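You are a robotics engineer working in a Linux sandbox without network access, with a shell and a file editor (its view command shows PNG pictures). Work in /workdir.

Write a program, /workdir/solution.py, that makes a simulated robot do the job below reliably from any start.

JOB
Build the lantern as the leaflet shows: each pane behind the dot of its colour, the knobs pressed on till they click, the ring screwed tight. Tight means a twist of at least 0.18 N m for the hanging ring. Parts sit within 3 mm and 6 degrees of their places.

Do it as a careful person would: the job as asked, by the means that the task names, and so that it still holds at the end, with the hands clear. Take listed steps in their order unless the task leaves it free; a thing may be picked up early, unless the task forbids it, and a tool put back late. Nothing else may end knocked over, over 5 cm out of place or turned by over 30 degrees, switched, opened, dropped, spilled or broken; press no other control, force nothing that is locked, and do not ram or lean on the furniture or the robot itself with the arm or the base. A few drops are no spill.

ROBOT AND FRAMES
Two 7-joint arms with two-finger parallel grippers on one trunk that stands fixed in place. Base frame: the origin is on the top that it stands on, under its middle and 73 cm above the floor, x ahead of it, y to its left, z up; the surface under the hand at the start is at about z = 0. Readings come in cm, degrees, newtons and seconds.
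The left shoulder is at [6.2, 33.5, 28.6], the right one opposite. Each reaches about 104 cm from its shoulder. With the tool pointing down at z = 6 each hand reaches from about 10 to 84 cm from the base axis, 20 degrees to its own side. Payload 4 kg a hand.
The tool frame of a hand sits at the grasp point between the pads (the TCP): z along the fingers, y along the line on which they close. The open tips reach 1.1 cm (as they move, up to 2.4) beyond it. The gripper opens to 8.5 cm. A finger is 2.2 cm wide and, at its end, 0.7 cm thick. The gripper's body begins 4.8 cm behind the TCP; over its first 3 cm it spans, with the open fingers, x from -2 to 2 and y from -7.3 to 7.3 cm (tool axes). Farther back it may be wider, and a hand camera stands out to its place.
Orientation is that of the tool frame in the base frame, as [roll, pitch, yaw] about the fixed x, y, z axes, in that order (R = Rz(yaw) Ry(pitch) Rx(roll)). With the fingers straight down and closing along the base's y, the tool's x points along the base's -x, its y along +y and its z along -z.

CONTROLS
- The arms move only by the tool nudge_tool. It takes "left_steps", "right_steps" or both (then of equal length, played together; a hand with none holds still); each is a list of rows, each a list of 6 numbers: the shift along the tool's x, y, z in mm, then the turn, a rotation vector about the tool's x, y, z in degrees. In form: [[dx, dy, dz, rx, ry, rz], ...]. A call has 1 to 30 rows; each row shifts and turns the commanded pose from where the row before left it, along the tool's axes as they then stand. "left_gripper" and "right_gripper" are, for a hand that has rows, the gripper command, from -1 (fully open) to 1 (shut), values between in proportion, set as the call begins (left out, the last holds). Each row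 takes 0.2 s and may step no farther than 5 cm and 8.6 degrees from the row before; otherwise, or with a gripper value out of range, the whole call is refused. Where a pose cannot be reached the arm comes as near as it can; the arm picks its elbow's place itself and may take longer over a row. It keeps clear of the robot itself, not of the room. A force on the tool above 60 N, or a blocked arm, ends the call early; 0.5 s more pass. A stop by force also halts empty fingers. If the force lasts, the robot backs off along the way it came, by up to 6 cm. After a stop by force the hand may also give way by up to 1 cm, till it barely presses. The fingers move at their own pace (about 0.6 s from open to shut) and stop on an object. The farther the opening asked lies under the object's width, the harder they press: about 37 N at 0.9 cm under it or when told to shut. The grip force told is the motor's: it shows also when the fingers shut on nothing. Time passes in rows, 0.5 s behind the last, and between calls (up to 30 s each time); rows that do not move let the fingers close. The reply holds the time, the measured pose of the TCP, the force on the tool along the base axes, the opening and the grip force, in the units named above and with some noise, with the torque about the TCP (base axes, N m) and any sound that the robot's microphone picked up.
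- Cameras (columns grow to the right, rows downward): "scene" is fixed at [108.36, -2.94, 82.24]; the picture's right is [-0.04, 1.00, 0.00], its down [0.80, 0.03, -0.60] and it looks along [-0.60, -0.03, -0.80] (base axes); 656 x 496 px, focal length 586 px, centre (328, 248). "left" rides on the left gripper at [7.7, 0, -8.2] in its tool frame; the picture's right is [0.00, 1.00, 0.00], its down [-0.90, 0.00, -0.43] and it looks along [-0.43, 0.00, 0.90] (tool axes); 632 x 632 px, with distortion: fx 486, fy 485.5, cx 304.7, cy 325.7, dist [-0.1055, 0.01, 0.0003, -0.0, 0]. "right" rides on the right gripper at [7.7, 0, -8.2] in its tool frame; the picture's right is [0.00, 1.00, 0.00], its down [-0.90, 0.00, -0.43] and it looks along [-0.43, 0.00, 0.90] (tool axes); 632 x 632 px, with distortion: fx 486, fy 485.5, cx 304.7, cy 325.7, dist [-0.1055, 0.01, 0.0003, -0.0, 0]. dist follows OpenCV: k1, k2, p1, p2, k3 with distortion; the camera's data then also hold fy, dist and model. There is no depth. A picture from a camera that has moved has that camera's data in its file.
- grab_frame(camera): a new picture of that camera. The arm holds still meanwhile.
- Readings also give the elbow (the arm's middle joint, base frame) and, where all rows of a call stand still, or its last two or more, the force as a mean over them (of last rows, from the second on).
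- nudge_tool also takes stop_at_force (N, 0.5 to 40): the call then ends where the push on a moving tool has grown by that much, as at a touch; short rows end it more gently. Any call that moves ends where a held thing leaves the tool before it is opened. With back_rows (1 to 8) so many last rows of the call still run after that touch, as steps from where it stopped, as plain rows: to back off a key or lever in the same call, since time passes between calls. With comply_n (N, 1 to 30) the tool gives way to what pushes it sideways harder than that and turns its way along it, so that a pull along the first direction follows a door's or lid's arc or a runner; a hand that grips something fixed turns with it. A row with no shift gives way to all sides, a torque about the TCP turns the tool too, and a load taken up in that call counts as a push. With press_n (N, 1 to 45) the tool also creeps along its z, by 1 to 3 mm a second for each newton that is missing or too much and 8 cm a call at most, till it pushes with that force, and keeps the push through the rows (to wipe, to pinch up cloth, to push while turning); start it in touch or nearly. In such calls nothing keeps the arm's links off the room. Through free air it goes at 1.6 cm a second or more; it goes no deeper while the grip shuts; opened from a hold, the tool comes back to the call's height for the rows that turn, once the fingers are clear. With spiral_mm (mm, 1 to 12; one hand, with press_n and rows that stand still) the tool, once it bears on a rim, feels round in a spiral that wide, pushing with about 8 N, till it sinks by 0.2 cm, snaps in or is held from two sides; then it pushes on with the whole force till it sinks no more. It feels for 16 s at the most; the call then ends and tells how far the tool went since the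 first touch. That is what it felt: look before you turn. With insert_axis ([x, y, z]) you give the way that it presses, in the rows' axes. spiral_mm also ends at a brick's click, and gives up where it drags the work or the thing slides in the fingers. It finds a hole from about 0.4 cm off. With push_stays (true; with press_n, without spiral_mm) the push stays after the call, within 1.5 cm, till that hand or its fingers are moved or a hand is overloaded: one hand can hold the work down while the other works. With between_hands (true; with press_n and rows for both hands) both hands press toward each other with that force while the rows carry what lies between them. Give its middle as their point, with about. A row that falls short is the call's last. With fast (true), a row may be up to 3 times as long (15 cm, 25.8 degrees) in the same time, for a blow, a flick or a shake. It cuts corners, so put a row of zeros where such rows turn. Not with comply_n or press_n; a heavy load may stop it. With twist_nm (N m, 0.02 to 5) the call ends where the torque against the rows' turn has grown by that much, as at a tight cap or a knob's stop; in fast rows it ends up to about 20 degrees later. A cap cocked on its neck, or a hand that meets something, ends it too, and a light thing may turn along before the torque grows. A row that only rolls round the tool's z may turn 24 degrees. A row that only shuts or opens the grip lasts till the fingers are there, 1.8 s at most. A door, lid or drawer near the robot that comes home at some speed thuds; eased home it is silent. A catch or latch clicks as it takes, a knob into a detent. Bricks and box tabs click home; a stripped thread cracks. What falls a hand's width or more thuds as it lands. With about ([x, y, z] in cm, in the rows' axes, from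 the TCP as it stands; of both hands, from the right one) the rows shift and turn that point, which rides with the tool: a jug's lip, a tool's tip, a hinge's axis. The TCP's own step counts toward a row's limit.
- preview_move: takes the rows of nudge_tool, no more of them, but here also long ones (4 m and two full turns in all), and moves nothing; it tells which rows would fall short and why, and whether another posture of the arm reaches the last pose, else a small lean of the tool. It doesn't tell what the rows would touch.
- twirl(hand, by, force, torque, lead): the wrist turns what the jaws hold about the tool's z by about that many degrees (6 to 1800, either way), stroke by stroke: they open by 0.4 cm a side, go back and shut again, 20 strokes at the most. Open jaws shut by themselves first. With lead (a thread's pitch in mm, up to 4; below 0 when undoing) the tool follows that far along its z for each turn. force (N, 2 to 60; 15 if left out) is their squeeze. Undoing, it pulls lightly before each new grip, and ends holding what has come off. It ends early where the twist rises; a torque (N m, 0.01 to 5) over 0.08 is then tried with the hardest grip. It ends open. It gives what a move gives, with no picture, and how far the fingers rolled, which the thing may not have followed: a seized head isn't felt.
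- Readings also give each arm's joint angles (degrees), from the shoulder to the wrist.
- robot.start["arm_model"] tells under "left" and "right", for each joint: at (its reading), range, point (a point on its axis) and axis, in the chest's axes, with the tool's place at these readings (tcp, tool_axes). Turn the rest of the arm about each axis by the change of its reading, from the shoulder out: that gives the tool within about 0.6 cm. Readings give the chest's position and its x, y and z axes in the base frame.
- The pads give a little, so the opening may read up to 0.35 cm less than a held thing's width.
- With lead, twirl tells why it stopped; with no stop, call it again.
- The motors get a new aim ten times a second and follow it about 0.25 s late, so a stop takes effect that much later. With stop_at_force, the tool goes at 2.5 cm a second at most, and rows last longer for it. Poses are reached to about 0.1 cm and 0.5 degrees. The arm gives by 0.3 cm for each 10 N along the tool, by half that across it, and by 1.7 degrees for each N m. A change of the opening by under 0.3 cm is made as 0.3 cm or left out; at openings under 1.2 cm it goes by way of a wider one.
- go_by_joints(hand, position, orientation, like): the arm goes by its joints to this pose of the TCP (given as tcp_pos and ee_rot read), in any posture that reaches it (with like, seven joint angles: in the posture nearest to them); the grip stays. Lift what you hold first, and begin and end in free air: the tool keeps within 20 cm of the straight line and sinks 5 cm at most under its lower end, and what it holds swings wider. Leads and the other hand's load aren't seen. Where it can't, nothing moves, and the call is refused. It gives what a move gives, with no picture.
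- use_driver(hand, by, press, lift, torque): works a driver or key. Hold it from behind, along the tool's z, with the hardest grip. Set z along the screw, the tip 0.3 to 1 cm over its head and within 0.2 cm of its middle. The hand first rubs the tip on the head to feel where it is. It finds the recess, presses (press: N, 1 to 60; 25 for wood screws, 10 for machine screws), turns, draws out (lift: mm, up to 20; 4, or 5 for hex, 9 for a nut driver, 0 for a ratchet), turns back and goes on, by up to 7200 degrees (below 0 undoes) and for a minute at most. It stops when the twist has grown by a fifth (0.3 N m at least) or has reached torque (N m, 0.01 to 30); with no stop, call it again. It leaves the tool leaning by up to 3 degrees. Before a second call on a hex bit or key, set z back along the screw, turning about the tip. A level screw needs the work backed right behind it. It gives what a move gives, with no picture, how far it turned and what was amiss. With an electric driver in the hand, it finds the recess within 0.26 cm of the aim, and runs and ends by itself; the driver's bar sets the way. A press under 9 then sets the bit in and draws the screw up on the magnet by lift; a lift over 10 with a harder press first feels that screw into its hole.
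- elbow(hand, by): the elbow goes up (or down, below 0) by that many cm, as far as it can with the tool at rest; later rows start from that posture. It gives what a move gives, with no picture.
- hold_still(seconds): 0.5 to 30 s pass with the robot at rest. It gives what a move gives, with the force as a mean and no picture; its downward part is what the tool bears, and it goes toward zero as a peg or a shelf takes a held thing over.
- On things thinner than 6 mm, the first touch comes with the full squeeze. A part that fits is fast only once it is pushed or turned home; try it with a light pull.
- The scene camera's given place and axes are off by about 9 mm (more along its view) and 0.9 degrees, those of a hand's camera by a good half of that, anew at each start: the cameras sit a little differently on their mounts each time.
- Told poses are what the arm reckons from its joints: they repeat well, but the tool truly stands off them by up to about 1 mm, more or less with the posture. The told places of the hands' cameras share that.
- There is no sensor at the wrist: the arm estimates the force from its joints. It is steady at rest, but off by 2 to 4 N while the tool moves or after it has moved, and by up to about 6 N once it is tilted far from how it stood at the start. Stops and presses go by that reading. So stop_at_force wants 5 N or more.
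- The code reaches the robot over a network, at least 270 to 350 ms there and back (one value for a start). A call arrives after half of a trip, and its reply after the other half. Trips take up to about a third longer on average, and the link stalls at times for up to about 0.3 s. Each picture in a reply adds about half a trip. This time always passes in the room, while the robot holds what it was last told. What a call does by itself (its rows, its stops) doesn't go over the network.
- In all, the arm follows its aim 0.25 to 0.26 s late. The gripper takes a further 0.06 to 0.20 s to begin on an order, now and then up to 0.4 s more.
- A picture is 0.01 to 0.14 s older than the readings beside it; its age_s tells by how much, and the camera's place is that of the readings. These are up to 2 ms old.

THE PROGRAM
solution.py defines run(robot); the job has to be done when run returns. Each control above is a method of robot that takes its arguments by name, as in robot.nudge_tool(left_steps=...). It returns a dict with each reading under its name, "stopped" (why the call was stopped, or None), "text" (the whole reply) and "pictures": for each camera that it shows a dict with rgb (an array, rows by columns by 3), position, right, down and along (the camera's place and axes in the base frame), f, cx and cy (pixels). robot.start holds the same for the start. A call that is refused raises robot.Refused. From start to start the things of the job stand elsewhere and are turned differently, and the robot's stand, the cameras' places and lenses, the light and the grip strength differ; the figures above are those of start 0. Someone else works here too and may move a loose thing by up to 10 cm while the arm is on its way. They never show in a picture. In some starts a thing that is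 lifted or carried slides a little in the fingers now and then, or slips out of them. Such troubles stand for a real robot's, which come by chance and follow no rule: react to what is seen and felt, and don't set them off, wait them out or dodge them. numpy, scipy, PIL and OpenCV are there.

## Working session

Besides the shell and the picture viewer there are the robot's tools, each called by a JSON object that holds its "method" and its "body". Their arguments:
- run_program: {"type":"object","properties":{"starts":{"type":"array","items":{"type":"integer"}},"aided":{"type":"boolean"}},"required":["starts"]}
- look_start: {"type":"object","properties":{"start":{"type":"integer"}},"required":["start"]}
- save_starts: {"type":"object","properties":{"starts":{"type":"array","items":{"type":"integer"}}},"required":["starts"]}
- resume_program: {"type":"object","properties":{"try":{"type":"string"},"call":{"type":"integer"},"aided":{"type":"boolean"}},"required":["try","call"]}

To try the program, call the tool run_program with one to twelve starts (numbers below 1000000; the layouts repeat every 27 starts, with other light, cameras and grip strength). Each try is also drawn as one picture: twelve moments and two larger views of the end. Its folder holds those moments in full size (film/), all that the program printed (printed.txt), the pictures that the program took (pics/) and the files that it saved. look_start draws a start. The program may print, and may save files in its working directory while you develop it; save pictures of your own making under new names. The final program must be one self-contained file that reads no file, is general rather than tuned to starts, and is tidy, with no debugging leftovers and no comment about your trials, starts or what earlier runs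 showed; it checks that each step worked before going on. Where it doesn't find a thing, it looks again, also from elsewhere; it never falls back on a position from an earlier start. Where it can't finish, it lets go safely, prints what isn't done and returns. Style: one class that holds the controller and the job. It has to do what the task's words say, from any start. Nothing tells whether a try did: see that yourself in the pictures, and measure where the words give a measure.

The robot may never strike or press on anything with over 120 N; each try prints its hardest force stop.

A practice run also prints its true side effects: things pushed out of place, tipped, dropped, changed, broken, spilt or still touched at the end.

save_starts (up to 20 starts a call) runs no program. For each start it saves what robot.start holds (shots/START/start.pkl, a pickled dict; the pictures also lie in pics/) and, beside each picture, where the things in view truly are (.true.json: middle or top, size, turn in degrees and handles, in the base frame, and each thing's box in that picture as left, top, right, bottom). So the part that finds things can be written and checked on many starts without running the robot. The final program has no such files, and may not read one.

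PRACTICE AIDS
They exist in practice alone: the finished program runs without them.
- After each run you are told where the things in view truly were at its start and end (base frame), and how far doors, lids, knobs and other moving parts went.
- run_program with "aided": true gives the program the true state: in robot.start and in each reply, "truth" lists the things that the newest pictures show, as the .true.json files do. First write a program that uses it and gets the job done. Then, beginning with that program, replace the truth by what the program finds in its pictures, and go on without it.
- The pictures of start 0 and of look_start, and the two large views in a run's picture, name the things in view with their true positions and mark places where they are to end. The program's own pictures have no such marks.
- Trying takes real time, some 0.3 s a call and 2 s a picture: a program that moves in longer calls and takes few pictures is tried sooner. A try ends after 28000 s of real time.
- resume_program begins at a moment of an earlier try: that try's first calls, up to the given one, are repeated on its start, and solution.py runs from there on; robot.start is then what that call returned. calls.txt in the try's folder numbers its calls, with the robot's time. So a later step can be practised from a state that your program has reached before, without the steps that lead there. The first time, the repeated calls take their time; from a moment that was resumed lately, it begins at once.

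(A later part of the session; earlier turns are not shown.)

```bash
cd /workdir && cat src/c_arm.py && sed -n 1,330p src/d_job.py
```

```text
# ---------------------------------------------------------------- the arm

WRIST = 31.0
LOWEST_JOINTS = np.array([-165, -120, -170, 14, -170, 12, -165])
HIGHEST_JOINTS = np.array([165, 120, 170, 141, 170, 113, 165])


def read_arm(start, hand):
    """An arm's joint axes in the base frame."""
    told = start['arm_model'][hand]
    chest = pose_of(start['chest position'], *np.array(start['chest axes'], float)[1:])
    points = carry(chest, told['point'])
    return SimpleNamespace(
        at=told['at'], points=points, axes=[unit(chest[:3, :3] @ axis) for axis in told['axis']],
        shoulder=np.array([*points[0, :2], points[1, 2]]),
        tool=chest @ pose_of(told['tcp'], *np.array(told['tool_axes'], float)[1:]))


def forward(arm, joints):
    """The tool's pose at these joint angles, with each joint's axis and a point on it."""
    pose, axes, points = np.eye(4), [], []
    for axis, point, at, joint in zip(arm.axes, arm.points, arm.at, joints):
        axes.append(pose[:3, :3] @ axis)
        points.append(carry(pose, point))
        step = turn(axis, joint - at)
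        step[:3, 3] = point - step[:3, :3] @ point
        pose = pose @ step
    return pose @ arm.tool, np.array(axes), np.array(points)


def wrist_from_shoulder(arm, tool):
    return tool[:3, 3] - WRIST * tool[:3, 2] - arm.shoulder


def spare(joints):
    return np.minimum(joints - LOWEST_JOINTS, HIGHEST_JOINTS - joints)


def solve(arm, tool):
    """Joint angles with the elbow up that reach a tool pose, all but the last within limits; or None."""
    wrist = wrist_from_shoulder(arm, tool)
    if not 22 < np.linalg.norm(wrist) < 74:
        return None
    joints = np.array([np.sign(arm.axes[0][2]) * bearing(wrist), 30, 0, 80, 0, 70, 0])
    pose, axes, _ = forward(arm, joints)
    joints[6] = bearing(tool[:3, 0] @ pose[:3, :3]) * np.sign(axes[6] @ pose[:3, 2])
    used = [0, 1, 3, 4, 5, 6]
    for _ in range(25):
        pose, axes, points = forward(arm, joints)
        offset, rotation = difference(pose, tool)
        error = np.concatenate([offset, 20 * np.radians(rotation)])
        if np.abs(error).max() < 0.05:
            joints = (joints + 180) % 360 - 180
            return joints if spare(joints)[:6].min() > 0 else None
        slopes = np.hstack([np.cross(axes, pose[:3, 3] - points), 20 * axes])[used]
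        step = np.degrees(np.linalg.solve(slopes @ slopes.T + np.eye(6), slopes @ error))
        joints[used] += step * min(1, 30 / np.abs(step).max())
    return None


def strain(arm, tool):
    """How near to its limits the arm comes at a tool pose: 0 when at ease, infinite out of reach."""
    joints = solve(arm, tool)
    if joints is None or spare(joints).min() < 0:
        return math.inf
    return float(np.sum(ramp(spare(joints), 25, 0) ** 2))


def rows_between(start, goal, pace, swing=6.0):
    """Rows for nudge_tool that lead straight from one tool pose to another and come to rest there."""
    offset, rotation = difference(start, goal)
    count = math.ceil(max(np.linalg.norm(offset) / pace, np.linalg.norm(rotation) / swing, 1))
    axes = [between(start, goal, i / count)[:3, :3] for i in range(count)]
    return [(np.concatenate([10 * offset @ a, rotation @ a]) / count).tolist() for a in axes] + [[0.0] * 6]


def gap(thing, pose, points):
    """The least distance, up to 3 cm, between a shape at a pose and some points."""
    local = carry(inverse(pose), points)
    near = np.all((local > thing.corners.min(axis=0) - 3) & (local < thing.corners.max(axis=0) + 3), axis=1)
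    return float(depth_outside(thing.body, local[near]).min(initial=3.0))


def headroom(thing, pose, heights):
    """How far a shape at a pose stays above a height map."""
    points = carry(pose, np.vstack([thing.skin, thing.corners]))
    return float(np.min(points[:, 2] - heights[cells(points)]))


def backed(tool, length):
    return tool @ shift(-length * Z)


def raised(pose, height):
    return moved(pose, height * Z)


def stands(pose):
    return tilt(pose) < 40


# ---------------------------------------------------------------- the job

TOUCH = 7.0
SURE = 0.5
ATTEMPTS = 8
LEANS = (0, 15, -15, 30, -30, 45, -45, 60, -60)


class LanternBuilder:
    """Finds the parts, fits them in the leaflet's order and checks each one. A step that goes wrong
    raises RuntimeError and is begun again from a new look."""

    def __init__(self, robot):
        self.robot, self.reading = robot, robot.start
        self.arms = {hand: read_arm(robot.start, hand) for hand in HANDS}
        self.mounts = {camera: np.eye(4) for camera in (*HANDS, 'scene')}
        self.gains = {camera: np.full(3, 1 / 160, np.float32) for camera in self.mounts}
        self.hand = self.aimed = None
        self.table = SimpleNamespace(heights=np.full(GRID.shape[:2], 26.0))
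        self.lookouts = []
        self.frame = None
        self.parts, self.holders = [], []
        self.load = None

    # ------------------------------------------------------------ what is where

    @property
    def arm(self):
        return self.arms[self.hand]

    @property
    def tool(self):
        pose = shift(self.reading[f'{self.hand}_tcp_pos'])
        pose[:3, :3] = Rotation.from_euler('xyz', self.reading[f'{self.hand}_ee_rot'], degrees=True).as_matrix()
        return pose

    @property
    def width(self):
        return self.reading[f'{self.hand}_grip_width']

    @property
    def joints(self):
        return np.array(self.reading[f'{self.hand}_joint angles'])

    def fitted(self, kind=None):
        """The frame and the parts that sit in it, or those of one kind."""
        things = [self.frame] * bool(self.frame) + [part for part in self.parts if part.seat]
        return [thing for thing in things if kind is None or thing.kind is kind]

    def screens(self, but=None):
        """The known things as (shape, pose) pairs."""
        if self.load:
            self.load.part.pose = self.tool @ self.load.hold
        things = [self.frame] * bool(self.frame) + self.parts
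        return ([(thing.kind, thing.pose) for thing in things if thing is not but and thing.pose is not None]
                + [(HOLDER, pose) for pose in self.holders])

    def obstacles(self, but=None):
        """Points that cover the known things."""
        return np.vstack([np.zeros((0, 3))] + [carry(pose, thing.skin) for thing, pose in self.screens(but)])

    def lantern_top(self):
        return max((carry(thing.pose, thing.kind.corners)[:, 2].max() for thing in self.fitted()), default=PIN_TOP)

    def nearest_hands(self, point):
        return sorted(HANDS, key=lambda hand: np.linalg.norm(self.arms[hand].shoulder - point))

    # ------------------------------------------------------------ moving

    def call(self, control, **arguments):
        try:
            self.reading = getattr(self.robot, control)(**arguments)
        except self.robot.Refused as refusal:
            raise RuntimeError(f'a move was refused: {refusal}') from refusal
        return self.reading['stopped']

    def play(self, rows, **options):
        """Plays rows with the working hand; returns why they stopped early, if they did."""
        for first in range(0, len(rows), 30):
            if self.call('nudge_tool', **{f'{self.hand}_steps': rows[first:first + 30]}, **options):
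                break
        return self.reading['stopped']

    def glide(self, goal, pace, **options):
        """Moves straight toward a pose, keeping track of where the hand is told to be; tells whether
        the move was stopped."""
        offset = goal[:3, 3] - self.aimed[:3, 3]
        stopped = self.play(rows_between(self.aimed, goal, pace), **options)
        if stopped:
            goal = between(self.aimed, goal, (self.tool - self.aimed)[:3, 3] @ offset / (offset @ offset + 1e-9))
        astray = distance(goal, self.tool) > 0.4 or np.linalg.norm(difference(goal, self.tool)[1]) > 2
        self.aimed = self.tool if astray else goal
        return bool(stopped)

    def feel(self, goal, force=TOUCH, pace=0.5):
        """Moves straight toward a pose until something resists; tells whether something did."""
        return self.glide(goal, pace, stop_at_force=force)

    def move(self, goal, guarded=False):
        """Moves straight to a pose where nothing should be in the way."""
        if self.feel(goal, 10, 1.5) if guarded else self.glide(goal, 2.0):
            raise RuntimeError(f'a move was cut short: {self.reading["stopped"]}')

    def jaws(self, width):
        command = float(np.clip(1 - 2 * width / OPEN, -1, 1))
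        self.play([[0.0] * 6] * 3, **{f'{self.hand}_gripper': command})

    def carried(self):
        """The hand and its load as (shape, pose in the tool frame) pairs."""
        return [(gripper(self.width), np.eye(4))] + ([(self.load.part.kind, self.load.hold)] if self.load else [])

    def way_up(self, arm, tool, height, shapes):
        """Two poses that take shapes from a tool pose up to a height: straight up as far as the arm
        goes, then in toward the shoulder. None if it cannot."""
        rise = max(0, height - min(carry(tool @ hold, thing.corners)[:, 2].min() for thing, hold in shapes))
        inward = -unit(wrist_from_shoulder(arm, tool) * [1, 1, 0])
        straight = (raised(tool, step) for step in np.linspace(rise, 0, math.ceil(rise / 2) + 1))
        pulled = (moved(tool, rise * Z + pull * inward) for pull in (0, 2, -2, 4, -4, 6, 8, 11, 14, 18, 23, 30))
        way = [next((pose for pose in poses if solve(arm, pose) is not None), None) for poses in (straight, pulled)]
        return None if way[1] is None else [tool if way[0] is None else way[0], way[1]]

    def is_clear(self, poses, shapes, points, margin):
        return all(gap(thing, pose @ hold, points) > margin and headroom(thing, pose @ hold, self.table.heights) > margin
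                   for pose in poses for thing, hold in shapes)

    def route(self, goal):
        """The lowest ways up from here and from a goal between which the joints can swing freely."""
        shapes, points = self.carried(), self.obstacles(self.load and self.load.part)
        for height in np.arange(self.lantern_top() + 3, 45, 4):
            up, down = (self.way_up(self.arm, pose, height, shapes) for pose in (self.aimed, goal))
            if up and down:
                swing = np.linspace(solve(self.arm, up[1]), solve(self.arm, down[1]), 16)
                if self.is_clear([forward(self.arm, joints)[0] for joints in swing], shapes, points, 2.0):
                    return up, down
        raise RuntimeError('there is no free way for the arm')

    def travel(self, goal, stay_aloft=False, width=None):
        """Takes the hand over everything to a pose, or only to the top of the way down to it."""
        up, down = self.route(goal)
        for pose in up:
            if distance(self.tool, pose) > 0.5:
                self.move(pose)
        rotation = Rotation.from_matrix(down[1][:3, :3]).as_euler('xyz', degrees=True)
        if self.call('go_by_joints', hand=self.hand, position=down[1][:3, 3].tolist(), orientation=rotation.tolist(),
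                     like=solve(self.arm, down[1]).tolist()):
            self.aimed = self.tool
            raise RuntimeError(f'a swing was cut short: {self.reading["stopped"]}')
        self.aimed = down[1]
        if width:
            self.jaws(width)
        for pose in [] if stay_aloft else [down[0], goal]:
            if distance(self.tool, pose) > 0.5:
                self.move(pose, guarded=True)

    def park(self):
        side = np.sign(self.arm.shoulder[1])
        place = self.arm.shoulder * [1, 1, 0] + 38 * heading(35 * side) + 40 * Z
        self.travel(pose_of(place, heading(35 * side - 90), -Z))

    def use(self, hand):
        """Makes this the working hand, with the other one out of its way."""
        if self.hand not in (hand, None):
            self.park()
        if self.hand != hand:
            self.hand = hand
            self.aimed = self.tool

    # ------------------------------------------------------------ looking

    def look(self, camera=None):
        camera = camera or self.hand
        picture = self.robot.grab_frame(camera=camera)['pictures'][camera]
        colour = table_colour(picture['rgb'])
        if colour is not None:
            self.gains[camera] = TABLE_TINT / colour
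        told = pose_of(picture['position'], np.array(picture['down'], float), picture['along'])
        return SimpleNamespace(
            name=camera, rgb=picture['rgb'], gain=self.gains[camera], told=told, camera=told @ self.mounts[camera],
            focus=np.array([picture['f'], picture.get('fy', picture['f'])]), maps={},
            centre=np.array([picture['cx'], picture['cy']]), distortion=picture.get('dist', [0] * 5),
            screens=[(gripper(self.width).front, self.tool)] if camera == self.hand else [])

    def look_at(self, target, span, slope=75, sides=()):
        """A picture of a point from about this far and this steeply, if possible looking toward one of sides."""
        options, points = [], self.obstacles(self.load and self.load.part)
        for pitch, yaw in itertools.product((slope, slope - 15, slope + 15), range(0, 360, 20)):
            along = math.cos(math.radians(pitch)) * heading(yaw) - math.sin(math.radians(pitch)) * Z
            tool = pose_of(target - span * along, heading(yaw), along) @ inverse(CAMERA_MOUNT)
            if strain(self.arm, tool) < math.inf and self.is_clear([tool], self.carried(), points, 2.5):
                swing = np.abs(solve(self.arm, tool) - self.joints).max()
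                detour = min((angle(heading(yaw), heading(side)) + swing / 8 for side in sides), default=swing)
                options.append((abs(pitch - slope) / 20 + detour / 90 + strain(self.arm, tool), tool))
        if not options:
            return []
        self.travel(min(options, key=lambda option: option[0])[1])
        return [self.look()]

    def look_round(self, target, span, slope, sides):
        """Pictures of a point from several sides, counted from the shoulder's."""
        return [view for side in sides
                for view in self.look_at(target, span, slope, [bearing(target - self.arm.shoulder) + side])]

    def look_over_table(self):
        """Pictures of the whole table from above."""
        views = []
        for point in sorted(self.lookouts, key=lambda p: (self.nearest_hands(p)[0] != self.hand, abs(p[1]), p[0])):
            self.use(self.nearest_hands(point)[0])
            views += self.look_at(point, 46, 85)
        return views

    def calibrate(self):
        """Finds how the working hand's camera sits on its mount, from pictures of the frame."""
        for _ in range(3):
            middle = self.frame.pose[:3, 3] + 7 * Z
            views = (self.look_round(middle, 28, 85, (120,)) + self.look_round(middle, 36, 55, (60, 0, -60))
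                     + self.look_round(middle, 27, 70, (-120, 180)))
            found = [(view, *self.sight_frame(view)) for view in views]
            found = [(view, pose) for view, pose, quality in found if quality > SURE]
            if len(found) < 4:
                self.find_frame(self.look_over_table())
                continue
            base = levelled(found[-1][1], 0)
            matches = [match_edges(view, FRAME, pose, 0.1, []) for view, pose in found]

            def errors(values):
                mount, pose = shift(values[:3]) @ turn(values[3:6]), moved(base, values[6:9], values[9:])
                return [misfit(match, pose, match.view.told @ mount) for match in matches]

            values = np.zeros(12)
            for scale in (50, 10, 3, 1.5):
                values = robust_fit(lambda v: np.concatenate(errors(v)), np.concatenate([m.weight for m in matches]),
                                    values, (0.6, 0.6, 0.6, 0.6, 0.6, 0.6, 2, 2, 0.03, 0.1, 0.1, 5), scale)
            self.frame.pose = levelled(moved(base, values[6:9], values[9:]), 0)
            if all(np.average(np.abs(e), weights=m.weight) < 2.0 for e, m in zip(errors(values), matches)):
                self.mounts[self.hand] = shift(values[:3]) @ turn(values[3:6])
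                return views
        raise RuntimeError(f'the {self.hand} camera could not be calibrated')

    def sight_frame(self, view):
        """The frame's pose as a single picture of a camera that may sit askew shows it."""
        grid = window(self.frame.pose[:3, 3], 15) if self.frame else GRID
        poses = guesses(layers([view], grid, []), grid, FRAME, self.table.top[cells(grid)], (0.0,))[:3]
        pose, quality = max((fit([view], FRAME, pose, (1, 1, 1, 1, 1, 5), []) for pose in poses),
                            key=lambda found: found[1], default=(None, 0.0))
        return (nearest_alike(FRAME, pose, self.frame.pose) if self.frame and quality else pose), quality

    def find_frame(self, views):
        self.frame = None
        pose, quality = max(map(self.sight_frame, views), key=lambda found: found[1], default=(None, 0.0))
        if quality < SURE:
            raise RuntimeError('the frame is nowhere to be seen')
        self.frame = SimpleNamespace(kind=FRAME, pose=levelled(pose, 0), seat=None)

    def spot(self, part, views, grid):
        """Looks for a loose part in pictures; tells whether it shows."""
        region = (self.table.top & (self.table.heights < 2))[cells(grid)]
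        pose, quality = detect(views, part.kind, grid, region, self.screens(part))
        part.sure = quality > SURE
        if part.sure:
            part.pose = pose
        return part.sure

    def survey(self):
        """Maps the table, calibrates both hand cameras and finds the frame and the parts."""
        for hand in HANDS:
            self.use(hand)
        self.park()
        views = [self.look('scene')]
        self.table.top = chart(views, []).top
        lattice = [np.array([x, y, 0.0]) for x in range(20, 90, 20) for y in range(-50, 50, 20)]
        self.lookouts = [point for point in lattice if self.table.top[cells(point)]]
        views += self.look_over_table()
        self.find_frame(views[1:])
        self.table = chart(views, self.screens())
        for hand in (self.hand, OTHER[self.hand]):
            self.use(hand)
            self.calibrate()
        for view in views:
            view.camera = view.told @ self.mounts[view.name]
        self.parts = [SimpleNamespace(kind=place.kind, pose=None, seat=None, sure=False, spoilt=[]) for place in SEATS]
        for part in sorted(self.parts, key=lambda part: -len(part.kind.skin)):
            if self.spot(part, views[1:], GRID) and part.kind in PANES.values() and stands(part.pose):
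                self.holders.append(part.pose)
        self.table = chart(views, self.screens())

    def search(self, part):
        """Finds a loose part: round its last place, then anywhere on the table."""
        if part.pose is not None:
            point = part.pose[:3, 3] * [1, 1, 0] + 3 * Z
            self.use(self.nearest_hands(point)[0])
            if self.spot(part, self.look_round(point, 32, 70, (0, 100, -100)), window(point, 20)):
                return
        if not self.spot(part, self.look_over_table(), GRID):
            raise RuntimeError('it is nowhere to be seen')

    def track(self, views):
        """Finds the lantern in pictures, also if it has been moved; tells whether it shows."""
        anchor = (self.fitted(ROOF) or [self.frame])[0]
        height = anchor.seat.pose[2, 3] if anchor.seat else 0.0
        slack = (1, 1, 0.1, 0.15, 0.15, 5)
        pose, quality = fit(views, anchor.kind, levelled(anchor.pose, height), slack, self.screens(anchor), reach=0.5)
        if quality < SURE:
            grid = window(anchor.pose[:3, 3], 25)
            screens = [(self.load.part.kind, self.load.part.pose)] if self.load else []
            poses = guesses(layers(views, grid, screens), grid, anchor.kind, np.ones(grid.shape[:2]), (height,))
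            for guess in poses[:4]:
                guess = nearest_alike(anchor.kind, guess, anchor.pose)
                motion = guess @ inverse(anchor.pose)
                along = [(thing.kind, motion @ thing.pose) for thing in self.fitted() if thing is not anchor]
                found = fit(views, anchor.kind, guess, slack, screens + along)
                pose, quality = max((pose, quality), found, key=lambda f: f[1])
        if quality > 0.35:
            motion = pose @ inverse(anchor.pose)
            for thing in self.fitted():
                thing.pose = motion @ thing.pose
        return quality > 0.35

    def find_lantern(self):
        for side in (0, 90, -90, 180):
            if self.track(self.look_round(self.frame.pose[:3, 3] + 10 * Z, 42, 75, (side,)) or [self.look()]):
                return
        raise RuntimeError('the lantern is nowhere to be seen')

    def holding(self):
        return bool(self.load) and self.width > self.load.width - 0.18

    def check_hold(self, view):
        """Measures how the load sits in the fingers, which may have let it slide or swing."""
```

```bash
cd /workdir && sed -n 326,660p src/d_job.py
```

```text
    def holding(self):
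        return bool(self.load) and self.width > self.load.width - 0.18

    def check_hold(self, view):
        """Measures how the load sits in the fingers, which may have let it slide or swing."""
        part, tool = self.load.part, self.tool
        if not self.holding():
            raise RuntimeError('it has slipped out of the fingers')
        screens = self.screens(part)
        pads = tool @ shift((finger_reach(self.load.width) - 0.8) * Z)
        across, _, along = 0.05 + 0.4 * np.abs(tool[2, :3])
        firm = fit([view], part.kind, part.pose, (0.002, 0.04, 0.002, 0.25, 0.01, 0.5), screens, pads, 0.2)
        slid = fit([view], part.kind, firm[0], (across, 0.02, along, 0.1, 2, 0.3), screens, pads)
        has_slid = slid[1] > firm[1] + 0.1 and distance(slid[0], firm[0]) > 0.3
        pose, quality = slid if has_slid else firm
        if quality > 0.3:
            self.load.hold = inverse(tool) @ pose

    # ------------------------------------------------------------ planning

    def grasps(self, part):
        """Ways to hold a part as it lies: (cost, grip, tool pose), the plainest first."""
        axis, upright, found = part.pose[:3, 2], stands(part.pose), []
        for rank, way in enumerate(part.kind.grips):
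            if way.closing is not None:
                closings = [sign * part.pose[:3, :3] @ way.closing for sign in (1, -1)]
            elif upright:
                closings = [unit(np.cross(axis, heading(yaw))) for yaw in range(0, 360, 15)]
            else:
                closings = [sign * unit(np.cross(axis, Z)) for sign in (1, -1)]
            for closing, lean in itertools.product([c for c in closings if abs(c[2]) < 0.4], LEANS):
                at = pose_of(carry(part.pose, way.height * Z), closing, -axis if upright else -Z) @ turn(Y, lean)
                for aside, cover in itertools.product((0, 0.4, -0.4, 0.75, -0.75), (way.cover, min(way.cover / 2, 0.25))):
                    cost = 0.5 * rank + abs(lean) / 30 + abs(aside) + 0.5 * (cover < way.cover)
                    found.append((cost, way, at @ shift([-aside, 0, cover - finger_reach(way.width)])))
        return sorted(found, key=lambda grasp: grasp[0])

    def pick_cost(self, arm, part, way, tool, points):
        """How awkward it is to take a part with the tool at a pose; infinite if that cannot be done."""
        tips = carry(tool, gripper(way.width).tips)
        lowest = carry(part.pose, part.kind.corners)[:, 2].min()
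        above = carry(inverse(part.pose), tips)[:, 2] if stands(part.pose) else tips[:, 2] - lowest
        if above.min() < 0.05 or headroom(gripper(way.width), tool, self.table.heights) < 0.03:
            return math.inf
        wide = gripper(way.width + 1.6)
        room = min(gap(wide, pose, points) for pose in (tool, backed(tool, 2.5), backed(tool, 5), raised(tool, 4)))
        if room < 0.25 or gap(gripper(way.width + 0.4), tool, carry(part.pose, part.kind.skin)) < 0:
            return math.inf
        cost = max(strain(arm, pose) for pose in (tool, backed(tool, 5), raised(tool, 4)))
        if cost < math.inf:
            shapes = [(wide, np.eye(4)), (part.kind, inverse(tool) @ part.pose)]
            up = self.way_up(arm, tool, self.lantern_top() + 3, shapes)
            if not up or not self.is_clear([between(*up, share) for share in (0.25, 0.5, 0.75)], shapes, points, 0.8):
                return math.inf
        repeats = sum(abs(tool[:3, 1] @ old[:3, 1]) > 0.8 and angle(tool[:3, 2], old[:3, 2]) < 10 for old in part.spoilt)
        return cost + float(ramp(room, 2.0, 0.0)) + 0.7 * repeats

    def placing(self, arm, part, hold, way, goals):
        """The best of the goals for a held part: (cost, goal, part's pose), or None."""
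        points, wide, best = self.obstacles(part), gripper(way.width + 0.7), None
        yaws = np.arange(0, 360, part.kind.symmetry or 22.5) - (0 if part.kind.symmetry else bearing(hold[1, :3]))
        for goal in goals:
            for yaw in yaws if stands(goal.pose) else (0,):
                pose = self.place_of(goal) @ turn(Z, yaw)
                tool = raised(pose, way.early * bool(goal.host)) @ inverse(hold)
                if headroom(gripper(way.width), tool, self.table.heights) < 0.03:
                    continue
                room = min(gap(wide, at, points) for at in (tool, raised(tool, 2), raised(tool, 5), backed(tool, 3)))
                cost = float(ramp(room, 1.5, 0.0)) if room > 0.08 else math.inf
                if cost < (best[0] if best else math.inf):
                    hover = raised(pose @ inverse(hold), self.hover_height(goal))
                    cost += max(strain(arm, at) for at in (tool, hover, backed(tool, 3)))
                    if cost < (best[0] if best else math.inf):
                        best = cost, goal, pose
        return best

    def place_of(self, goal):
        """The base-frame pose of a seat in the lantern, or of a spot on the table."""
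        if goal.host is None:
            return goal.pose
        host = self.fitted(goal.host)[0]
        return host.pose @ (inverse(host.seat.pose) if host.seat else np.eye(4)) @ goal.pose

    def hover_height(self, goal):
        return max(goal.depth + 2, self.lantern_top() + 1.2 - goal.pose[2, 3]) if goal.host else 5.0

    def plan(self, part, goals, hand):
        """The plainest way for a hand to take a part so that it can be put on one of the goals, or None."""
        arm, points, placings, best = self.arms[hand], self.obstacles(part), {}, None
        for cost, way, tool in self.grasps(part):
            if best and cost > best.cost:
                break
            hold = inverse(tool) @ part.pose
            key = id(way), (hold[:3, 0 if part.kind.symmetry or not stands(goals[0].pose) else 2:].round(1) + 0).tobytes()
            if placings.get(key, True) is None or way.closing is Z and stands(goals[0].pose):
                continue
            cost += self.pick_cost(arm, part, way, tool, points)
            if cost < (best.cost if best else math.inf):
                if key not in placings:
                    placings[key] = self.placing(arm, part, hold, way, goals)
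                if placings[key] and cost + placings[key][0] < (best.cost if best else math.inf):
                    best = SimpleNamespace(cost=cost + placings[key][0], hand=hand, way=way, hold=hold, goals=goals)
        return best

    def choose(self, part, seats):
        """A plan that takes a part to a seat, or else stands it up, or else lays it within easier reach."""
        hands = self.nearest_hands(part.pose[:3, 3])
        options = [(seats, hand) for hand in hands]
        for upright in (True, False)[part.kind in PANES.values():2 - stands(part.pose)]:
            options += [(self.free_spots(hand, part, upright), hand) for hand in hands]
        for goals, hand in options:
            if plan := self.plan(part, goals, hand):
                return plan
        raise RuntimeError('it cannot be grasped')

    def free_spots(self, hand, part, upright):
        """Goals on bare table within easy reach of a hand: for a part to stand, or to lie with its top
        toward the shoulder."""
        free, shoulder = self.table.bare.copy(), self.arms[hand].shoulder
        free[cells(self.obstacles())] = False
        room = ndimage.distance_transform_edt(free) * CELL
        reach = np.linalg.norm(GRID[..., :2] - shoulder[:2], axis=-1)
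        size = np.linalg.norm(np.ptp(part.kind.corners, axis=0)[:2 if upright else 3]) / 2
        merit = np.minimum(room, size + 7) - 0.2 * np.abs(reach - 55) - 100 * (room < size + 1)
        goals = []
        for _ in range(3):
            point = GRID[np.unravel_index(np.argmax(merit), merit.shape)]
            merit[np.linalg.norm(GRID - point, axis=-1) < 8] = -200
            for aside in (0,) if upright else (0, 30, -30):
                yaw = bearing(shoulder - point) + aside - bearing(part.pose[:3, 2])
                pose = np.eye(4) if upright else turn(Z, yaw) @ part.pose
                corners = carry(pose, part.kind.corners)
                goals.append(seat(None, part.kind, moved(pose, point - [*corners.mean(axis=0)[:2], corners[:, 2].min()])))
        return goals

    # ------------------------------------------------------------ handling

    def refine(self, part, views):
        """Corrects a loose part's pose from pictures, the last of which has to show it still there."""
        if views:
            pose, quality = fit_at_rest(views, part.kind, part.pose, self.screens(part))
            latest = agreement(views[-1:], part.kind, pose, with_holder(part.kind, pose, self.screens(part)), 0.2)
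            if min(quality, latest) < 0.4 or distance(pose, part.pose) > 1.5:
                part.sure = False
                raise RuntimeError('it is not where it was seen before')
            part.pose = nearest_alike(part.kind, pose, part.pose)
        return part.pose

    def take(self, part, plan):
        """Grasps a part after two more looks at it, and lifts it."""
        self.use(plan.hand)
        tool = part.pose @ inverse(plan.hold)
        self.jaws(OPEN)
        across = [bearing(sign * tool[:3, 1]) for sign in (1, -1)]
        views = self.look_at(carry(part.pose, part.kind.corners.mean(axis=0)), 30, 65, across)
        tool = self.refine(part, views) @ inverse(plan.hold)
        self.travel(backed(tool, 5), width=plan.way.width + 1.6)
        tool = self.refine(part, views + [self.look()]) @ inverse(plan.hold)
        self.move(backed(tool, 2.5), guarded=True)
        part.spoilt.append(tool)
        if self.feel(tool):
            if distance(self.tool, tool) > 0.3:
                raise RuntimeError('the fingers met something')
            self.move(raised(self.aimed, 0.06))
        self.jaws(plan.way.width - 1.0)
        if not max(plan.way.width - 0.5, 0.12) < self.width < plan.way.width + 0.35:
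            raise RuntimeError('the fingers missed it')
        part.spoilt.pop()
        hold = inverse(self.tool) @ part.pose
        hold[1, 3] -= carry(hold, plan.way.height * Z)[1]
        self.load = SimpleNamespace(part=part, hold=hold, way=plan.way, width=self.width, origin=part.pose)
        self.move(moved(self.aimed, 3 * (part.pose[:3, 2] if stands(part.pose) else Z)), guarded=True)

    def release(self):
        """Opens the fingers a little and draws the hand back."""
        part, width = self.load.part, self.load.width
        part.pose, self.load = self.tool @ self.load.hold, None
        self.jaws(max(width + 0.7, 1.3))
        self.move(backed(self.aimed, 3))

    def set_down(self, goals):
        """Puts the load on a spot of the table."""
        best = self.placing(self.arm, self.load.part, self.load.hold, self.load.way, goals)
        if not best:
            raise RuntimeError('there is no room to put it down')
        self.travel(raised(best[2] @ inverse(self.load.hold), 3))
        self.check_hold(self.look())
        self.move(raised(best[2] @ inverse(self.load.hold), 1), guarded=True)
        self.feel(raised(self.aimed, -1.4), pace=0.2)
        self.release()

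    def aim(self, goals):
        """Brings the load just over one of the seats; returns the seat and the tool's pose on it."""
        part = self.load.part
        for _ in range(4):
            best = self.placing(self.arm, part, self.load.hold, self.load.way, goals)
            if not best:
                raise RuntimeError('its seat cannot be reached')
            _, goal, pose = best
            spin, before = inverse(self.place_of(goal)) @ pose, self.frame.pose
            hover = raised(pose @ inverse(self.load.hold), self.hover_height(goal))
            views = []
            lookouts = [moved(hover, 4 * Z - back * hover[:3, 0] * [1, 1, 0]) for back in (6, 3, 0)]
            self.travel(next((at for at in lookouts if strain(self.arm, at) < math.inf), hover), stay_aloft=True)
            for height in (goal.depth + 1.0, goal.depth + 0.3):
                views.append(self.look())
                self.check_hold(views[-1])
                if not self.track(views):
                    self.find_lantern()
                    break
                if distance(before, self.frame.pose) > 1.5 or angle(before[:3, 0], self.frame.pose[:3, 0]) > 5:
                    break
                tool = self.place_of(goal) @ spin @ inverse(self.load.hold)
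                if len(views) == 1:
                    self.move(raised(tool, self.hover_height(goal)), guarded=True)
                self.move(raised(tool, height), guarded=True)
            else:
                return goal, tool
        raise RuntimeError('the lantern does not stay put')

    def slide_on(self, goal, tool):
        """Lowers the load onto its seat, feeling round if it lands on a rim; returns how far it stays above it."""
        early = self.load.way.early
        self.feel(raised(tool, early or -0.4), pace=0.25 if goal.depth < 5 else 0.45)
        if (self.tool - tool)[2, 3] > goal.caught:
            self.press(8, spiral_mm=3)
            self.feel(raised(self.aimed, (tool - self.aimed)[2, 3] + (early or -0.4)), pace=0.25)
        return (self.tool - tool)[2, 3]

    def press(self, force, rows=([0.0] * 6,) * 5, **options):
        """Presses straight down with a force while rows play."""
        stopped = self.play(list(rows), press_n=force, insert_axis=(-self.tool[2, :3]).tolist(), **options)
        self.aimed = self.tool
        return stopped

    def press_home(self, goal, tool):
        for force in (12, 20, 30, 44):
            self.press(force)
            if 'click' in self.reading['text'] or goal.kind is CANDLE and (self.tool - tool)[2, 3] < 0.15:
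                return

    def screw_tight(self):
        for _ in range(16):
            self.jaws(0)
            if self.press(8, [[0, 0, 0, 0, 0, 6.0]] * 30, twist_nm=0.4):
                return
            self.jaws(4.0)
            self.move(self.aimed @ turn(Z, -90))
            self.move(self.aimed @ turn(Z, -90))

    def sits(self, part, goal):
        """Looks whether a released part sits on its seat."""
        view = self.look()
        self.track([view])
        expected = nearest_alike(part.kind, self.place_of(goal), part.pose)
        pose, quality = fit([view], part.kind, expected, (0.2, 0.2, 0.05, 2, 2, 3), self.screens(part), reach=0.4)
        part.pose = pose
        if quality > 0.3 and distance(pose, expected) < 0.3 and tilt(pose) < 5 or part.kind in (KNOB, CROWN, HOOD, RING):
            part.seat, part.pose = goal, moved(self.place_of(goal), (pose - expected)[:3, 3] * [1, 1, 0])
        return part.seat is goal

    def install(self, part, seats):
        """One try at taking a part and fitting it, or at moving it so that the next try can."""
        if not part.sure:
            self.search(part)
        plan = self.choose(part, seats)
        self.take(part, plan)
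        if plan.goals is not seats:
            self.set_down(plan.goals)
            return
        for _ in range(4):
            goal, tool = self.aim(seats)
            if self.slide_on(goal, tool) < goal.caught:
                if part.kind in (KNOB, CANDLE):
                    self.press_home(goal, tool)
                if part.kind is RING:
                    self.screw_tight()
                self.release()
                if not self.sits(part, goal):
                    part.sure = False
                    raise RuntimeError('it does not sit right')
                return
            self.move(raised(self.aimed, 2))
        raise RuntimeError('it does not go onto its seat')

    def let_go(self):
        """Leaves the fingers empty: a part that is still in them goes back where it was taken."""
        if self.holding():
            self.set_down([seat(None, self.load.part.kind, self.load.origin)])
        elif self.load:
            self.load.part.sure, self.load = False, None
        else:
            self.jaws(self.width + 1.0)
            self.move(backed(self.aimed, 3))

    def build(self):
        for step in sorted({place.step for place in SEATS}):
            while waiting := [part for part in self.parts if not part.seat and self.seats_for(part, step)]:
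                part = min(waiting, key=self.turn_of)
                for attempt in range(ATTEMPTS):
                    try:
                        self.install(part, self.seats_for(part, step))
                    except RuntimeError as trouble:
                        print(f'{part.kind.name}: {trouble}')
                        self.let_go()
                    if part.seat:
                        break
                else:
                    raise RuntimeError(f'the {part.kind.name} could not be fitted')

    def seats_for(self, part, step):
        taken = [id(other.seat) for other in self.parts]
        return [place for place in SEATS if place.step == step and place.kind is part.kind and id(place) not in taken]

    def turn_of(self, part):
        """Among the parts of one step, those that lie go first, then the nearest."""
        if part.pose is None:
            return True, math.inf
        return stands(part.pose), min(np.linalg.norm(arm.shoulder - part.pose[:3, 3]) for arm in self.arms.values())

    def run(self):
        try:
            self.survey()
            self.build()
        except RuntimeError as trouble:
            print(f'Stopped: {trouble}.')
        missing = [part.kind.name for part in self.parts if not part.seat] if self.parts else ['all parts']
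        print(f'Not fitted: {", ".join(missing)}.' if missing else 'The lantern is built.')
        self.park()


def run(robot):
    LanternBuilder(robot).run()
```

```bash
cd /workdir && cat dev/debug.py dev/mk.py dev/x1.py; cat tmp/ed.py; cat tmp/off.py; cat tmp/t6.py; cat tmp/fits.py; ls runs | tail -20
```

```text
# ================================================================ DEV ONLY
import pickle, time, traceback, base64, zlib
KINDS = {k.name: k for k in [FRAME, CANDLESTICK, PAN, CANDLE, ROOF, KNOB, CROWN, HOOD, RING, *PANES.values()]}
def desc(T): return 'None' if T is None else f"({T[0,3]:.2f} {T[1,3]:.2f} {T[2,3]:.2f} tilt {tilt(T):.1f} yaw {bearing(T[:3,0]):.1f} ax {bearing(T[:3,2]):.0f})"
DBG = SimpleNamespace(n=0, depth=0, fits=[], views={}, b=None, t0=time.time(), quiet=0)
_print = print
LOGF = open('log.txt', 'w')
def say(*a): _print(f'[{DBG.n}]' + ' ' * DBG.depth, *a, flush=True, file=LOGF)
def print(*a): say('PRINT', *a); _print(f'[{DBG.n}]', str(a[0])[:110] if 'Trace' not in str(a[0]) else a[0])
def pack_screens(ss): return [(s.name if hasattr(s, 'name') else None, p) for s, p in ss]
_fit = fit
def fit(views, kind, pose, slack, screens, hinge=None, reach=0.7):
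    r = _fit(views, kind, pose, slack, screens, hinge, reach); axes = np.eye(3) if hinge is None else hinge[:3, :3]
    DBG.fits.append(dict(n=DBG.n, views=[(v.n, v.camera) for v in views], kind=kind.name, pose=pose, slack=slack, screens=pack_screens(screens), hinge=hinge, reach=reach, out=r[0], q=r[1]))
    if not DBG.quiet:
        o, a = difference(pose, r[0])
        say(f'fit#{len(DBG.fits)-1} {kind.name} v{[v.n for v in views]} q {r[1]:.2f} d {(o @ axes).round(2)} {(a @ axes).round(1)} -> {desc(r[0])}')
    return r
class Spy:
    def __init__(s, robot): s.r = robot; s.start = robot.start; s.Refused = robot.Refused
    def __getattr__(s, k):
        def f(**a):
            r = getattr(s.r, k)(**a); DBG.n += 1
            b = DBG.b
            if k != 'grab_frame' and b.hand and (r['stopped'] or DBG.verbose):
                h = b.hand
                say(k, {x: y for x, y in a.items() if not x.endswith('steps') and x not in ('like', 'position', 'orientation')}, 't', r['time_s'], r[h + '_tcp_pos'], r[h + '_ee_rot'], 'F', r[h + '_ft_force'], 'T', r[h + '_wrist_torque'], 'w', r[h + '_grip_width'], (r['stopped'] or '').replace('the force on the tool changed by as much as was asked', 'FORCE').split('; the commanded pose now lies')[0][:250])
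            if k != 'grab_frame':
                extra = [l for l in r['text'].split('\n') if l and not l.startswith(('time_s', 'left_', 'right_', 'chest', 'stopped', 'truth', 'left joints', 'right joints'))]
                if extra: say('TEXT', ' | '.join(extra)[:400])
            return r
        return f
def _wrap(name, quiet=False):
    g = getattr(LanternBuilder, name)
    def f(self, *a, **k):
        tag = ' '.join(x.kind.name for x in a if hasattr(x, 'kind'))
        if name == 'install': checkpoint(self, tag)
        t = time.process_time(); DBG.depth += 1; DBG.quiet += quiet
        try: r = g(self, *a, **k)
        finally: DBG.depth -= 1; DBG.quiet -= quiet
        x = ''
        if name in ('spot', 'sits'): x = f'{r} {desc(a[0].pose)} q {max([f["q"] for f in DBG.fits[-1 if name == "sits" else -10:] if f["kind"] == a[0].kind.name], default=0):.2f}'
        if name == 'plan': x = r and f'cost {r.cost:.2f} {r.hand} h {r.way.height} hold {r.hold[:3, 3].round(2)} axis {r.hold[:3, 2].round(2)}'
        if name == 'calibrate': x = f'{self.hand} {np.round(np.concatenate(difference(np.eye(4), self.mounts[self.hand])), 2)} {desc(self.frame.pose)}'
        if name == 'sight_frame': x = f'{desc(r[0])} {r[1]:.2f}'
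        if name == 'slide_on': x = f'short {(self.tool[:3, 3] - a[1][:3, 3]).round(2)}'
        if name == 'take': x = f'width {self.width} hold {self.load.hold[:3, 3].round(2)}'
        if name in ('track', 'check_hold'): x = r
        say(f'= {name} {tag} {x} [{time.process_time() - t:.1f}s cpu, sim {self.reading["time_s"]}, real {time.time() - DBG.t0:.0f}]')
        return r
    setattr(LanternBuilder, name, f)
for _n in ('spot', 'calibrate', 'find_frame'): _wrap(_n, True)
for _n in ('plan', 'take', 'slide_on', 'sits', 'install', 'set_down', 'search', 'let_go', 'find_lantern', 'survey', 'aim'): _wrap(_n)
_look = LanternBuilder.look
def look(self, camera=None):
    v = _look(self, camera); v.n = DBG.n
    DBG.views[v.n] = {**{k: x for k, x in vars(v).items() if k not in ('rgb', 'maps', 'screens')}, 'tool': self.tool, 'width': self.width}
    return v
LanternBuilder.look = look
def state_of(b):
    def thing(p): return {**vars(p), 'kind': p.kind.name, 'seat': next((i for i, s in enumerate(SEATS) if s is p.seat), None)}
    d = {k: v for k, v in vars(b).items() if k not in ('robot', 'reading', 'frame', 'parts', 'load')}
    return dict(d=d, frame=thing(b.frame), parts=[thing(p) for p in b.parts], n=DBG.n)
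def restore(b, st):
    def thing(d): return SimpleNamespace(**{**d, 'kind': KINDS[d['kind']], 'seat': None if d['seat'] is None else SEATS[d['seat']]})
    vars(b).update(st['d']); b.frame = thing(st['frame']); b.parts = [thing(p) for p in st['parts']]; b.load = None
def checkpoint(b, tag):
    say('CHECKPOINT', tag)
    open(f'state_{DBG.n}.z', 'wb').write(zlib.compress(pickle.dumps(state_of(b))))
def run(robot):
    DBG.verbose = VERBOSE
    if STATE:
        st = pickle.loads(zlib.decompress(base64.b64decode(STATE)))
        b = LanternBuilder.__new__(LanternBuilder); b.robot, b.reading = Spy(robot), robot.start; restore(b, st); DBG.n = st['n']
        b.survey = lambda: None
    else:
        b = LanternBuilder(Spy(robot))
    DBG.b = b
    try:
        EXPERIMENT(b) if EXPERIMENT else b.run()
    except Exception:
        print(traceback.format_exc())
    finally:
        pickle.dump(dict(fits=DBG.fits, views=DBG.views, table=b.table), open('log.pkl', 'wb'))
EXPERIMENT = None
np.set_printoptions(suppress=True)
"""mk.py [final] [-v] [-s statefile] [-e experiment.py]"""
import sys,glob,base64
a=sys.argv[1:]
src=''.join(open(f).read() for f in sorted(glob.glob('/workdir/src/*.py')))
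if 'final' not in a:
    src+=open('/workdir/dev/debug.py').read()
    src+=f"VERBOSE = {'-v' in a}\n"
    st=base64.b64encode(open(a[a.index('-s')+1],'rb').read()).decode() if '-s' in a else ''
    src+=f"STATE = {st!r}\n"
    if '-e' in a: src+=open(a[a.index('-e')+1]).read()
compile(src,'solution.py','exec')
open('/workdir/solution.py','w').write(src)
def EXPERIMENT(b):
    b.survey(); checkpoint(b,'end')
def edit(path, *pairs):
    p='/workdir/'+path; s=open(p).read()
    for a,b in zip(pairs[::2],pairs[1::2]):
        assert s.count(a)==1, (s.count(a), a)
        s=s.replace(a,b)
    open(p,'w').write(s)
def method(name, new, path='src/d_job.py', indent='    '):
    "replace a def (method or function) by new text"
    import re
    p='/workdir/'+path; s=open(p).read()
    m=re.search(r'^'+indent+r'def '+name+r'\(.*?(?=^'+(indent+r'(?:def |@|# ---)|^\S' if indent else r'(?!\s|$)')+r'|\Z)', s, re.S|re.M)
    assert m, name
    old=m.group(0); tail=old[len(old.rstrip('\n')):]
    s=s[:m.start()]+(new.strip('\n')+tail if new.strip() else '')+s[m.end():]
    open(p,'w').write(s)
import sys,time,json,glob,os,pickle
src=''.join(open(f).read() for f in sorted(glob.glob('/workdir/src/*.py')))
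exec(compile(src,'core','exec'))
np.set_printoptions(suppress=True,linewidth=200)
KINDS = {k.name: k for k in [FRAME, CANDLESTICK, PAN, CANDLE, ROOF, KNOB, CROWN, HOOD, RING, *PANES.values()]}
def mkview(path,cal=np.zeros(6),width=8.5):
    c=json.load(open(path.replace('.png','.json'))); rgb=cv2.imread(path)[:,:,::-1].copy()
    b=os.path.basename(path); hand='left' if 'left' in b else 'right' if 'right' in b else 'scene'
    told=pose_of(c['position'],np.array(c['down']),np.array(c['along']))
    tc=table_colour(rgb)
    if tc is None: tc=np.array([140,160,144],np.float32)
    return SimpleNamespace(name=hand,rgb=rgb,gain=TABLE_TINT/tc,told=told,camera=told@shift(cal[:3])@turn(cal[3:6]),focus=np.array([c['f'],c.get('fy',c['f'])]),centre=np.array([c['cx'],c['cy']]),distortion=c.get('dist',[0]*5),maps={},screens=[] if hand=='scene' else [(gripper(width).front,told@inverse(CAMERA_MOUNT))])
class Log:
    def __init__(s,run):
        s.dir=glob.glob(f'/workdir/runs/{run}*')[0]; s.d=pickle.load(open(glob.glob(s.dir+'/**/log.pkl',recursive=True)[0],'rb')); s.fits=s.d['fits']; s.table=s.d['table']
        s.pics={int(os.path.basename(f).split('_')[0]):f for f in glob.glob(s.dir+'/pics/*.png') if not os.path.basename(f).startswith('000')}
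        s.order=dict(zip(sorted(s.d['views']),sorted(s.pics)))
    def view(s,n,camera=None):
        d=dict(s.d['views'][n]); v=SimpleNamespace(**d,rgb=cv2.imread(s.pics[s.order[n]])[:,:,::-1].copy(),maps={})
        v.screens=[] if v.name=='scene' else [(gripper(v.width).front,v.tool)]
        if camera is not None: v.camera=camera
        return v
    def fit(s,i):
        f=SimpleNamespace(**s.fits[i]); f.views=[s.view(n,c) for n,c in f.views]; f.kind=KINDS[f.kind]; f.screens=[(KINDS[k],p) for k,p in f.screens if k]; return f
    def state(s,n):
        import zlib; return pickle.loads(zlib.decompress(open(glob.glob(s.dir+f'/**/state_{n}.z',recursive=True)[0],'rb').read()))
def draw(view,items,screens=[],sc=1,crop=None,mat=None,tag=None):
    im=view.rgb[:,:,::-1].copy() if mat is None else cv2.cvtColor((likeness(view,mat)*255).astype(np.uint8),cv2.COLOR_GRAY2BGR)
    x0=y0=0
    if crop:
        c=to_pixels(view,project(view,carry(items[0][1],items[0][0].points)))
        if crop=='auto': crop=int(np.clip((c.max(0)-c.min(0)).max()*1.3+20,60,632)); sc=sc/crop
        c=(c.min(0)+c.max(0))/2
        x0,y0=np.clip(c-crop/2,0,632-crop).astype(int); im=im[y0:y0+crop,x0:x0+crop]
    im=cv2.resize(im,None,fx=sc,fy=sc,interpolation=cv2.INTER_CUBIC)
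    for kind,pose in items:
        m=match_edges(view,kind,pose,.12,[x for x in screens if x[1] is not pose]); px=to_pixels(view,project(view,carry(pose,m.points)))
        for p,w in zip(px,m.borne):
            cv2.circle(im,tuple((((p-[x0,y0]+.5)*sc-.5)*8).astype(int)),8 if sc>1.2 else 4,(255,255,0) if w>.5 else (255,0,255),-1,cv2.LINE_AA,3)
    if tag: cv2.putText(im,str(tag),(3,14),0,.5,(0,0,255),1)
    return im
def grid(ims,cols,f='/workdir/tmp/s.png'):
    ims=list(ims); H=max(i.shape[0] for i in ims); W=max(i.shape[1] for i in ims)
    ims=[np.pad(i,((0,H-i.shape[0]+2),(0,W-i.shape[1]+2),(0,0))) for i in ims]
    while len(ims)%cols: ims.append(ims[0]*0)
    cv2.imwrite(f,np.vstack([np.hstack(ims[i:i+cols]) for i in range(0,len(ims),cols)]))
def desc(T): return 'None' if T is None else f"{T[:3,3].round(2)} tilt {tilt(T):.1f} yaw {bearing(T[:3,0]):.1f} ax {bearing(T[:3,2]):.0f}"
def chart_im(t):
    im=np.zeros(GRID.shape[:2]+(3,),np.uint8); im[t.top]=(90,90,90); im[t.bare]=(120,200,120); im[t.heights>.5]=(40,80,140); im[t.heights>11]=(0,140,255); im[t.heights>20]=(255,255,255); return im
if os.path.exists('/workdir/tmp/s.png'): os.remove('/workdir/tmp/s.png')
exec(open('/workdir/tmp/off.py').read())
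def builder(run,n=None):
    L=Log(run); n=n or min(int(f.split('_')[-1][:-2]) for f in glob.glob(L.dir+'/**/state_*',recursive=True)); st=L.state(n); b=LanternBuilder.__new__(LanternBuilder)
    def thing(d): return SimpleNamespace(**{**d, 'kind': KINDS[d['kind']], 'seat': None if d['seat'] is None else SEATS[d['seat']]})
    vars(b).update(st['d']); b.frame = thing(st['frame']); b.parts = [thing(p) for p in st['parts']]; b.load = None
    return b
def trial(b,part,goals):
    for i in range(4):
        t=time.time()
        try: r=b.choose(part,goals)
        except RuntimeError as e: print('  '*i+part.kind.name,desc(part.pose),'FAIL','%.1fs'%(time.time()-t)); return goals[0]
        c,g,pose=b.placing(b.arms[r.hand],part,r.hold,r.way,r.goals); tool=part.pose@inverse(r.hold); t2=pose@inverse(r.hold)
        print('  '*i+part.kind.name,desc(part.pose),f'cost {r.cost:.2f} (place {c:.2f}) {r.hand} h {r.way.height} w {r.way.width} lean {180-tilt(tool):.0f}->{180-tilt(t2):.0f} to {"seat" if g.host else "stand" if stands(pose) else "lie"}','%.1fs'%(time.time()-t),flush=True)
        if g.host: return g
        part.pose=pose
    return goals[0]
def dry(b,steps=range(2,11)):
    for step in steps:
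        while waiting := [part for part in b.parts if not part.seat and b.seats_for(part, step)]:
            part=min(waiting,key=b.turn_of); g=trial(b,part,b.seats_for(part,step))
            part.seat=g; part.pose=b.place_of(g)
if __name__=='__main__':
    dry(builder('013_start9',353)); dry(builder('013_start0',169),[5])
"fits.py run size cols i[:mat] ..."
exec(open('/workdir/tmp/off.py').read())
L=Log(sys.argv[1]); ims=[]
for a in sys.argv[4:]:
    i,_,mat=a.partition(':'); f=L.fit(int(i))
    for v in f.views[-2:]: ims.append(draw(v,[(f.kind,f.out)],f.screens,int(sys.argv[2]),'auto',mat or None,f'#{i} v{v.n} {f.kind.name} {f.q:.2f}'))
grid(ims,int(sys.argv[3]))
004_start0
005_start0
006_start24
007_start0
008_start0
008_start3
009_start0
009_start3
010_start0
010_start2
011_start0
011_start4
012_start0
012_start1
012_start5
012_start7
013_start0
013_start4
013_start7
013_start9
```

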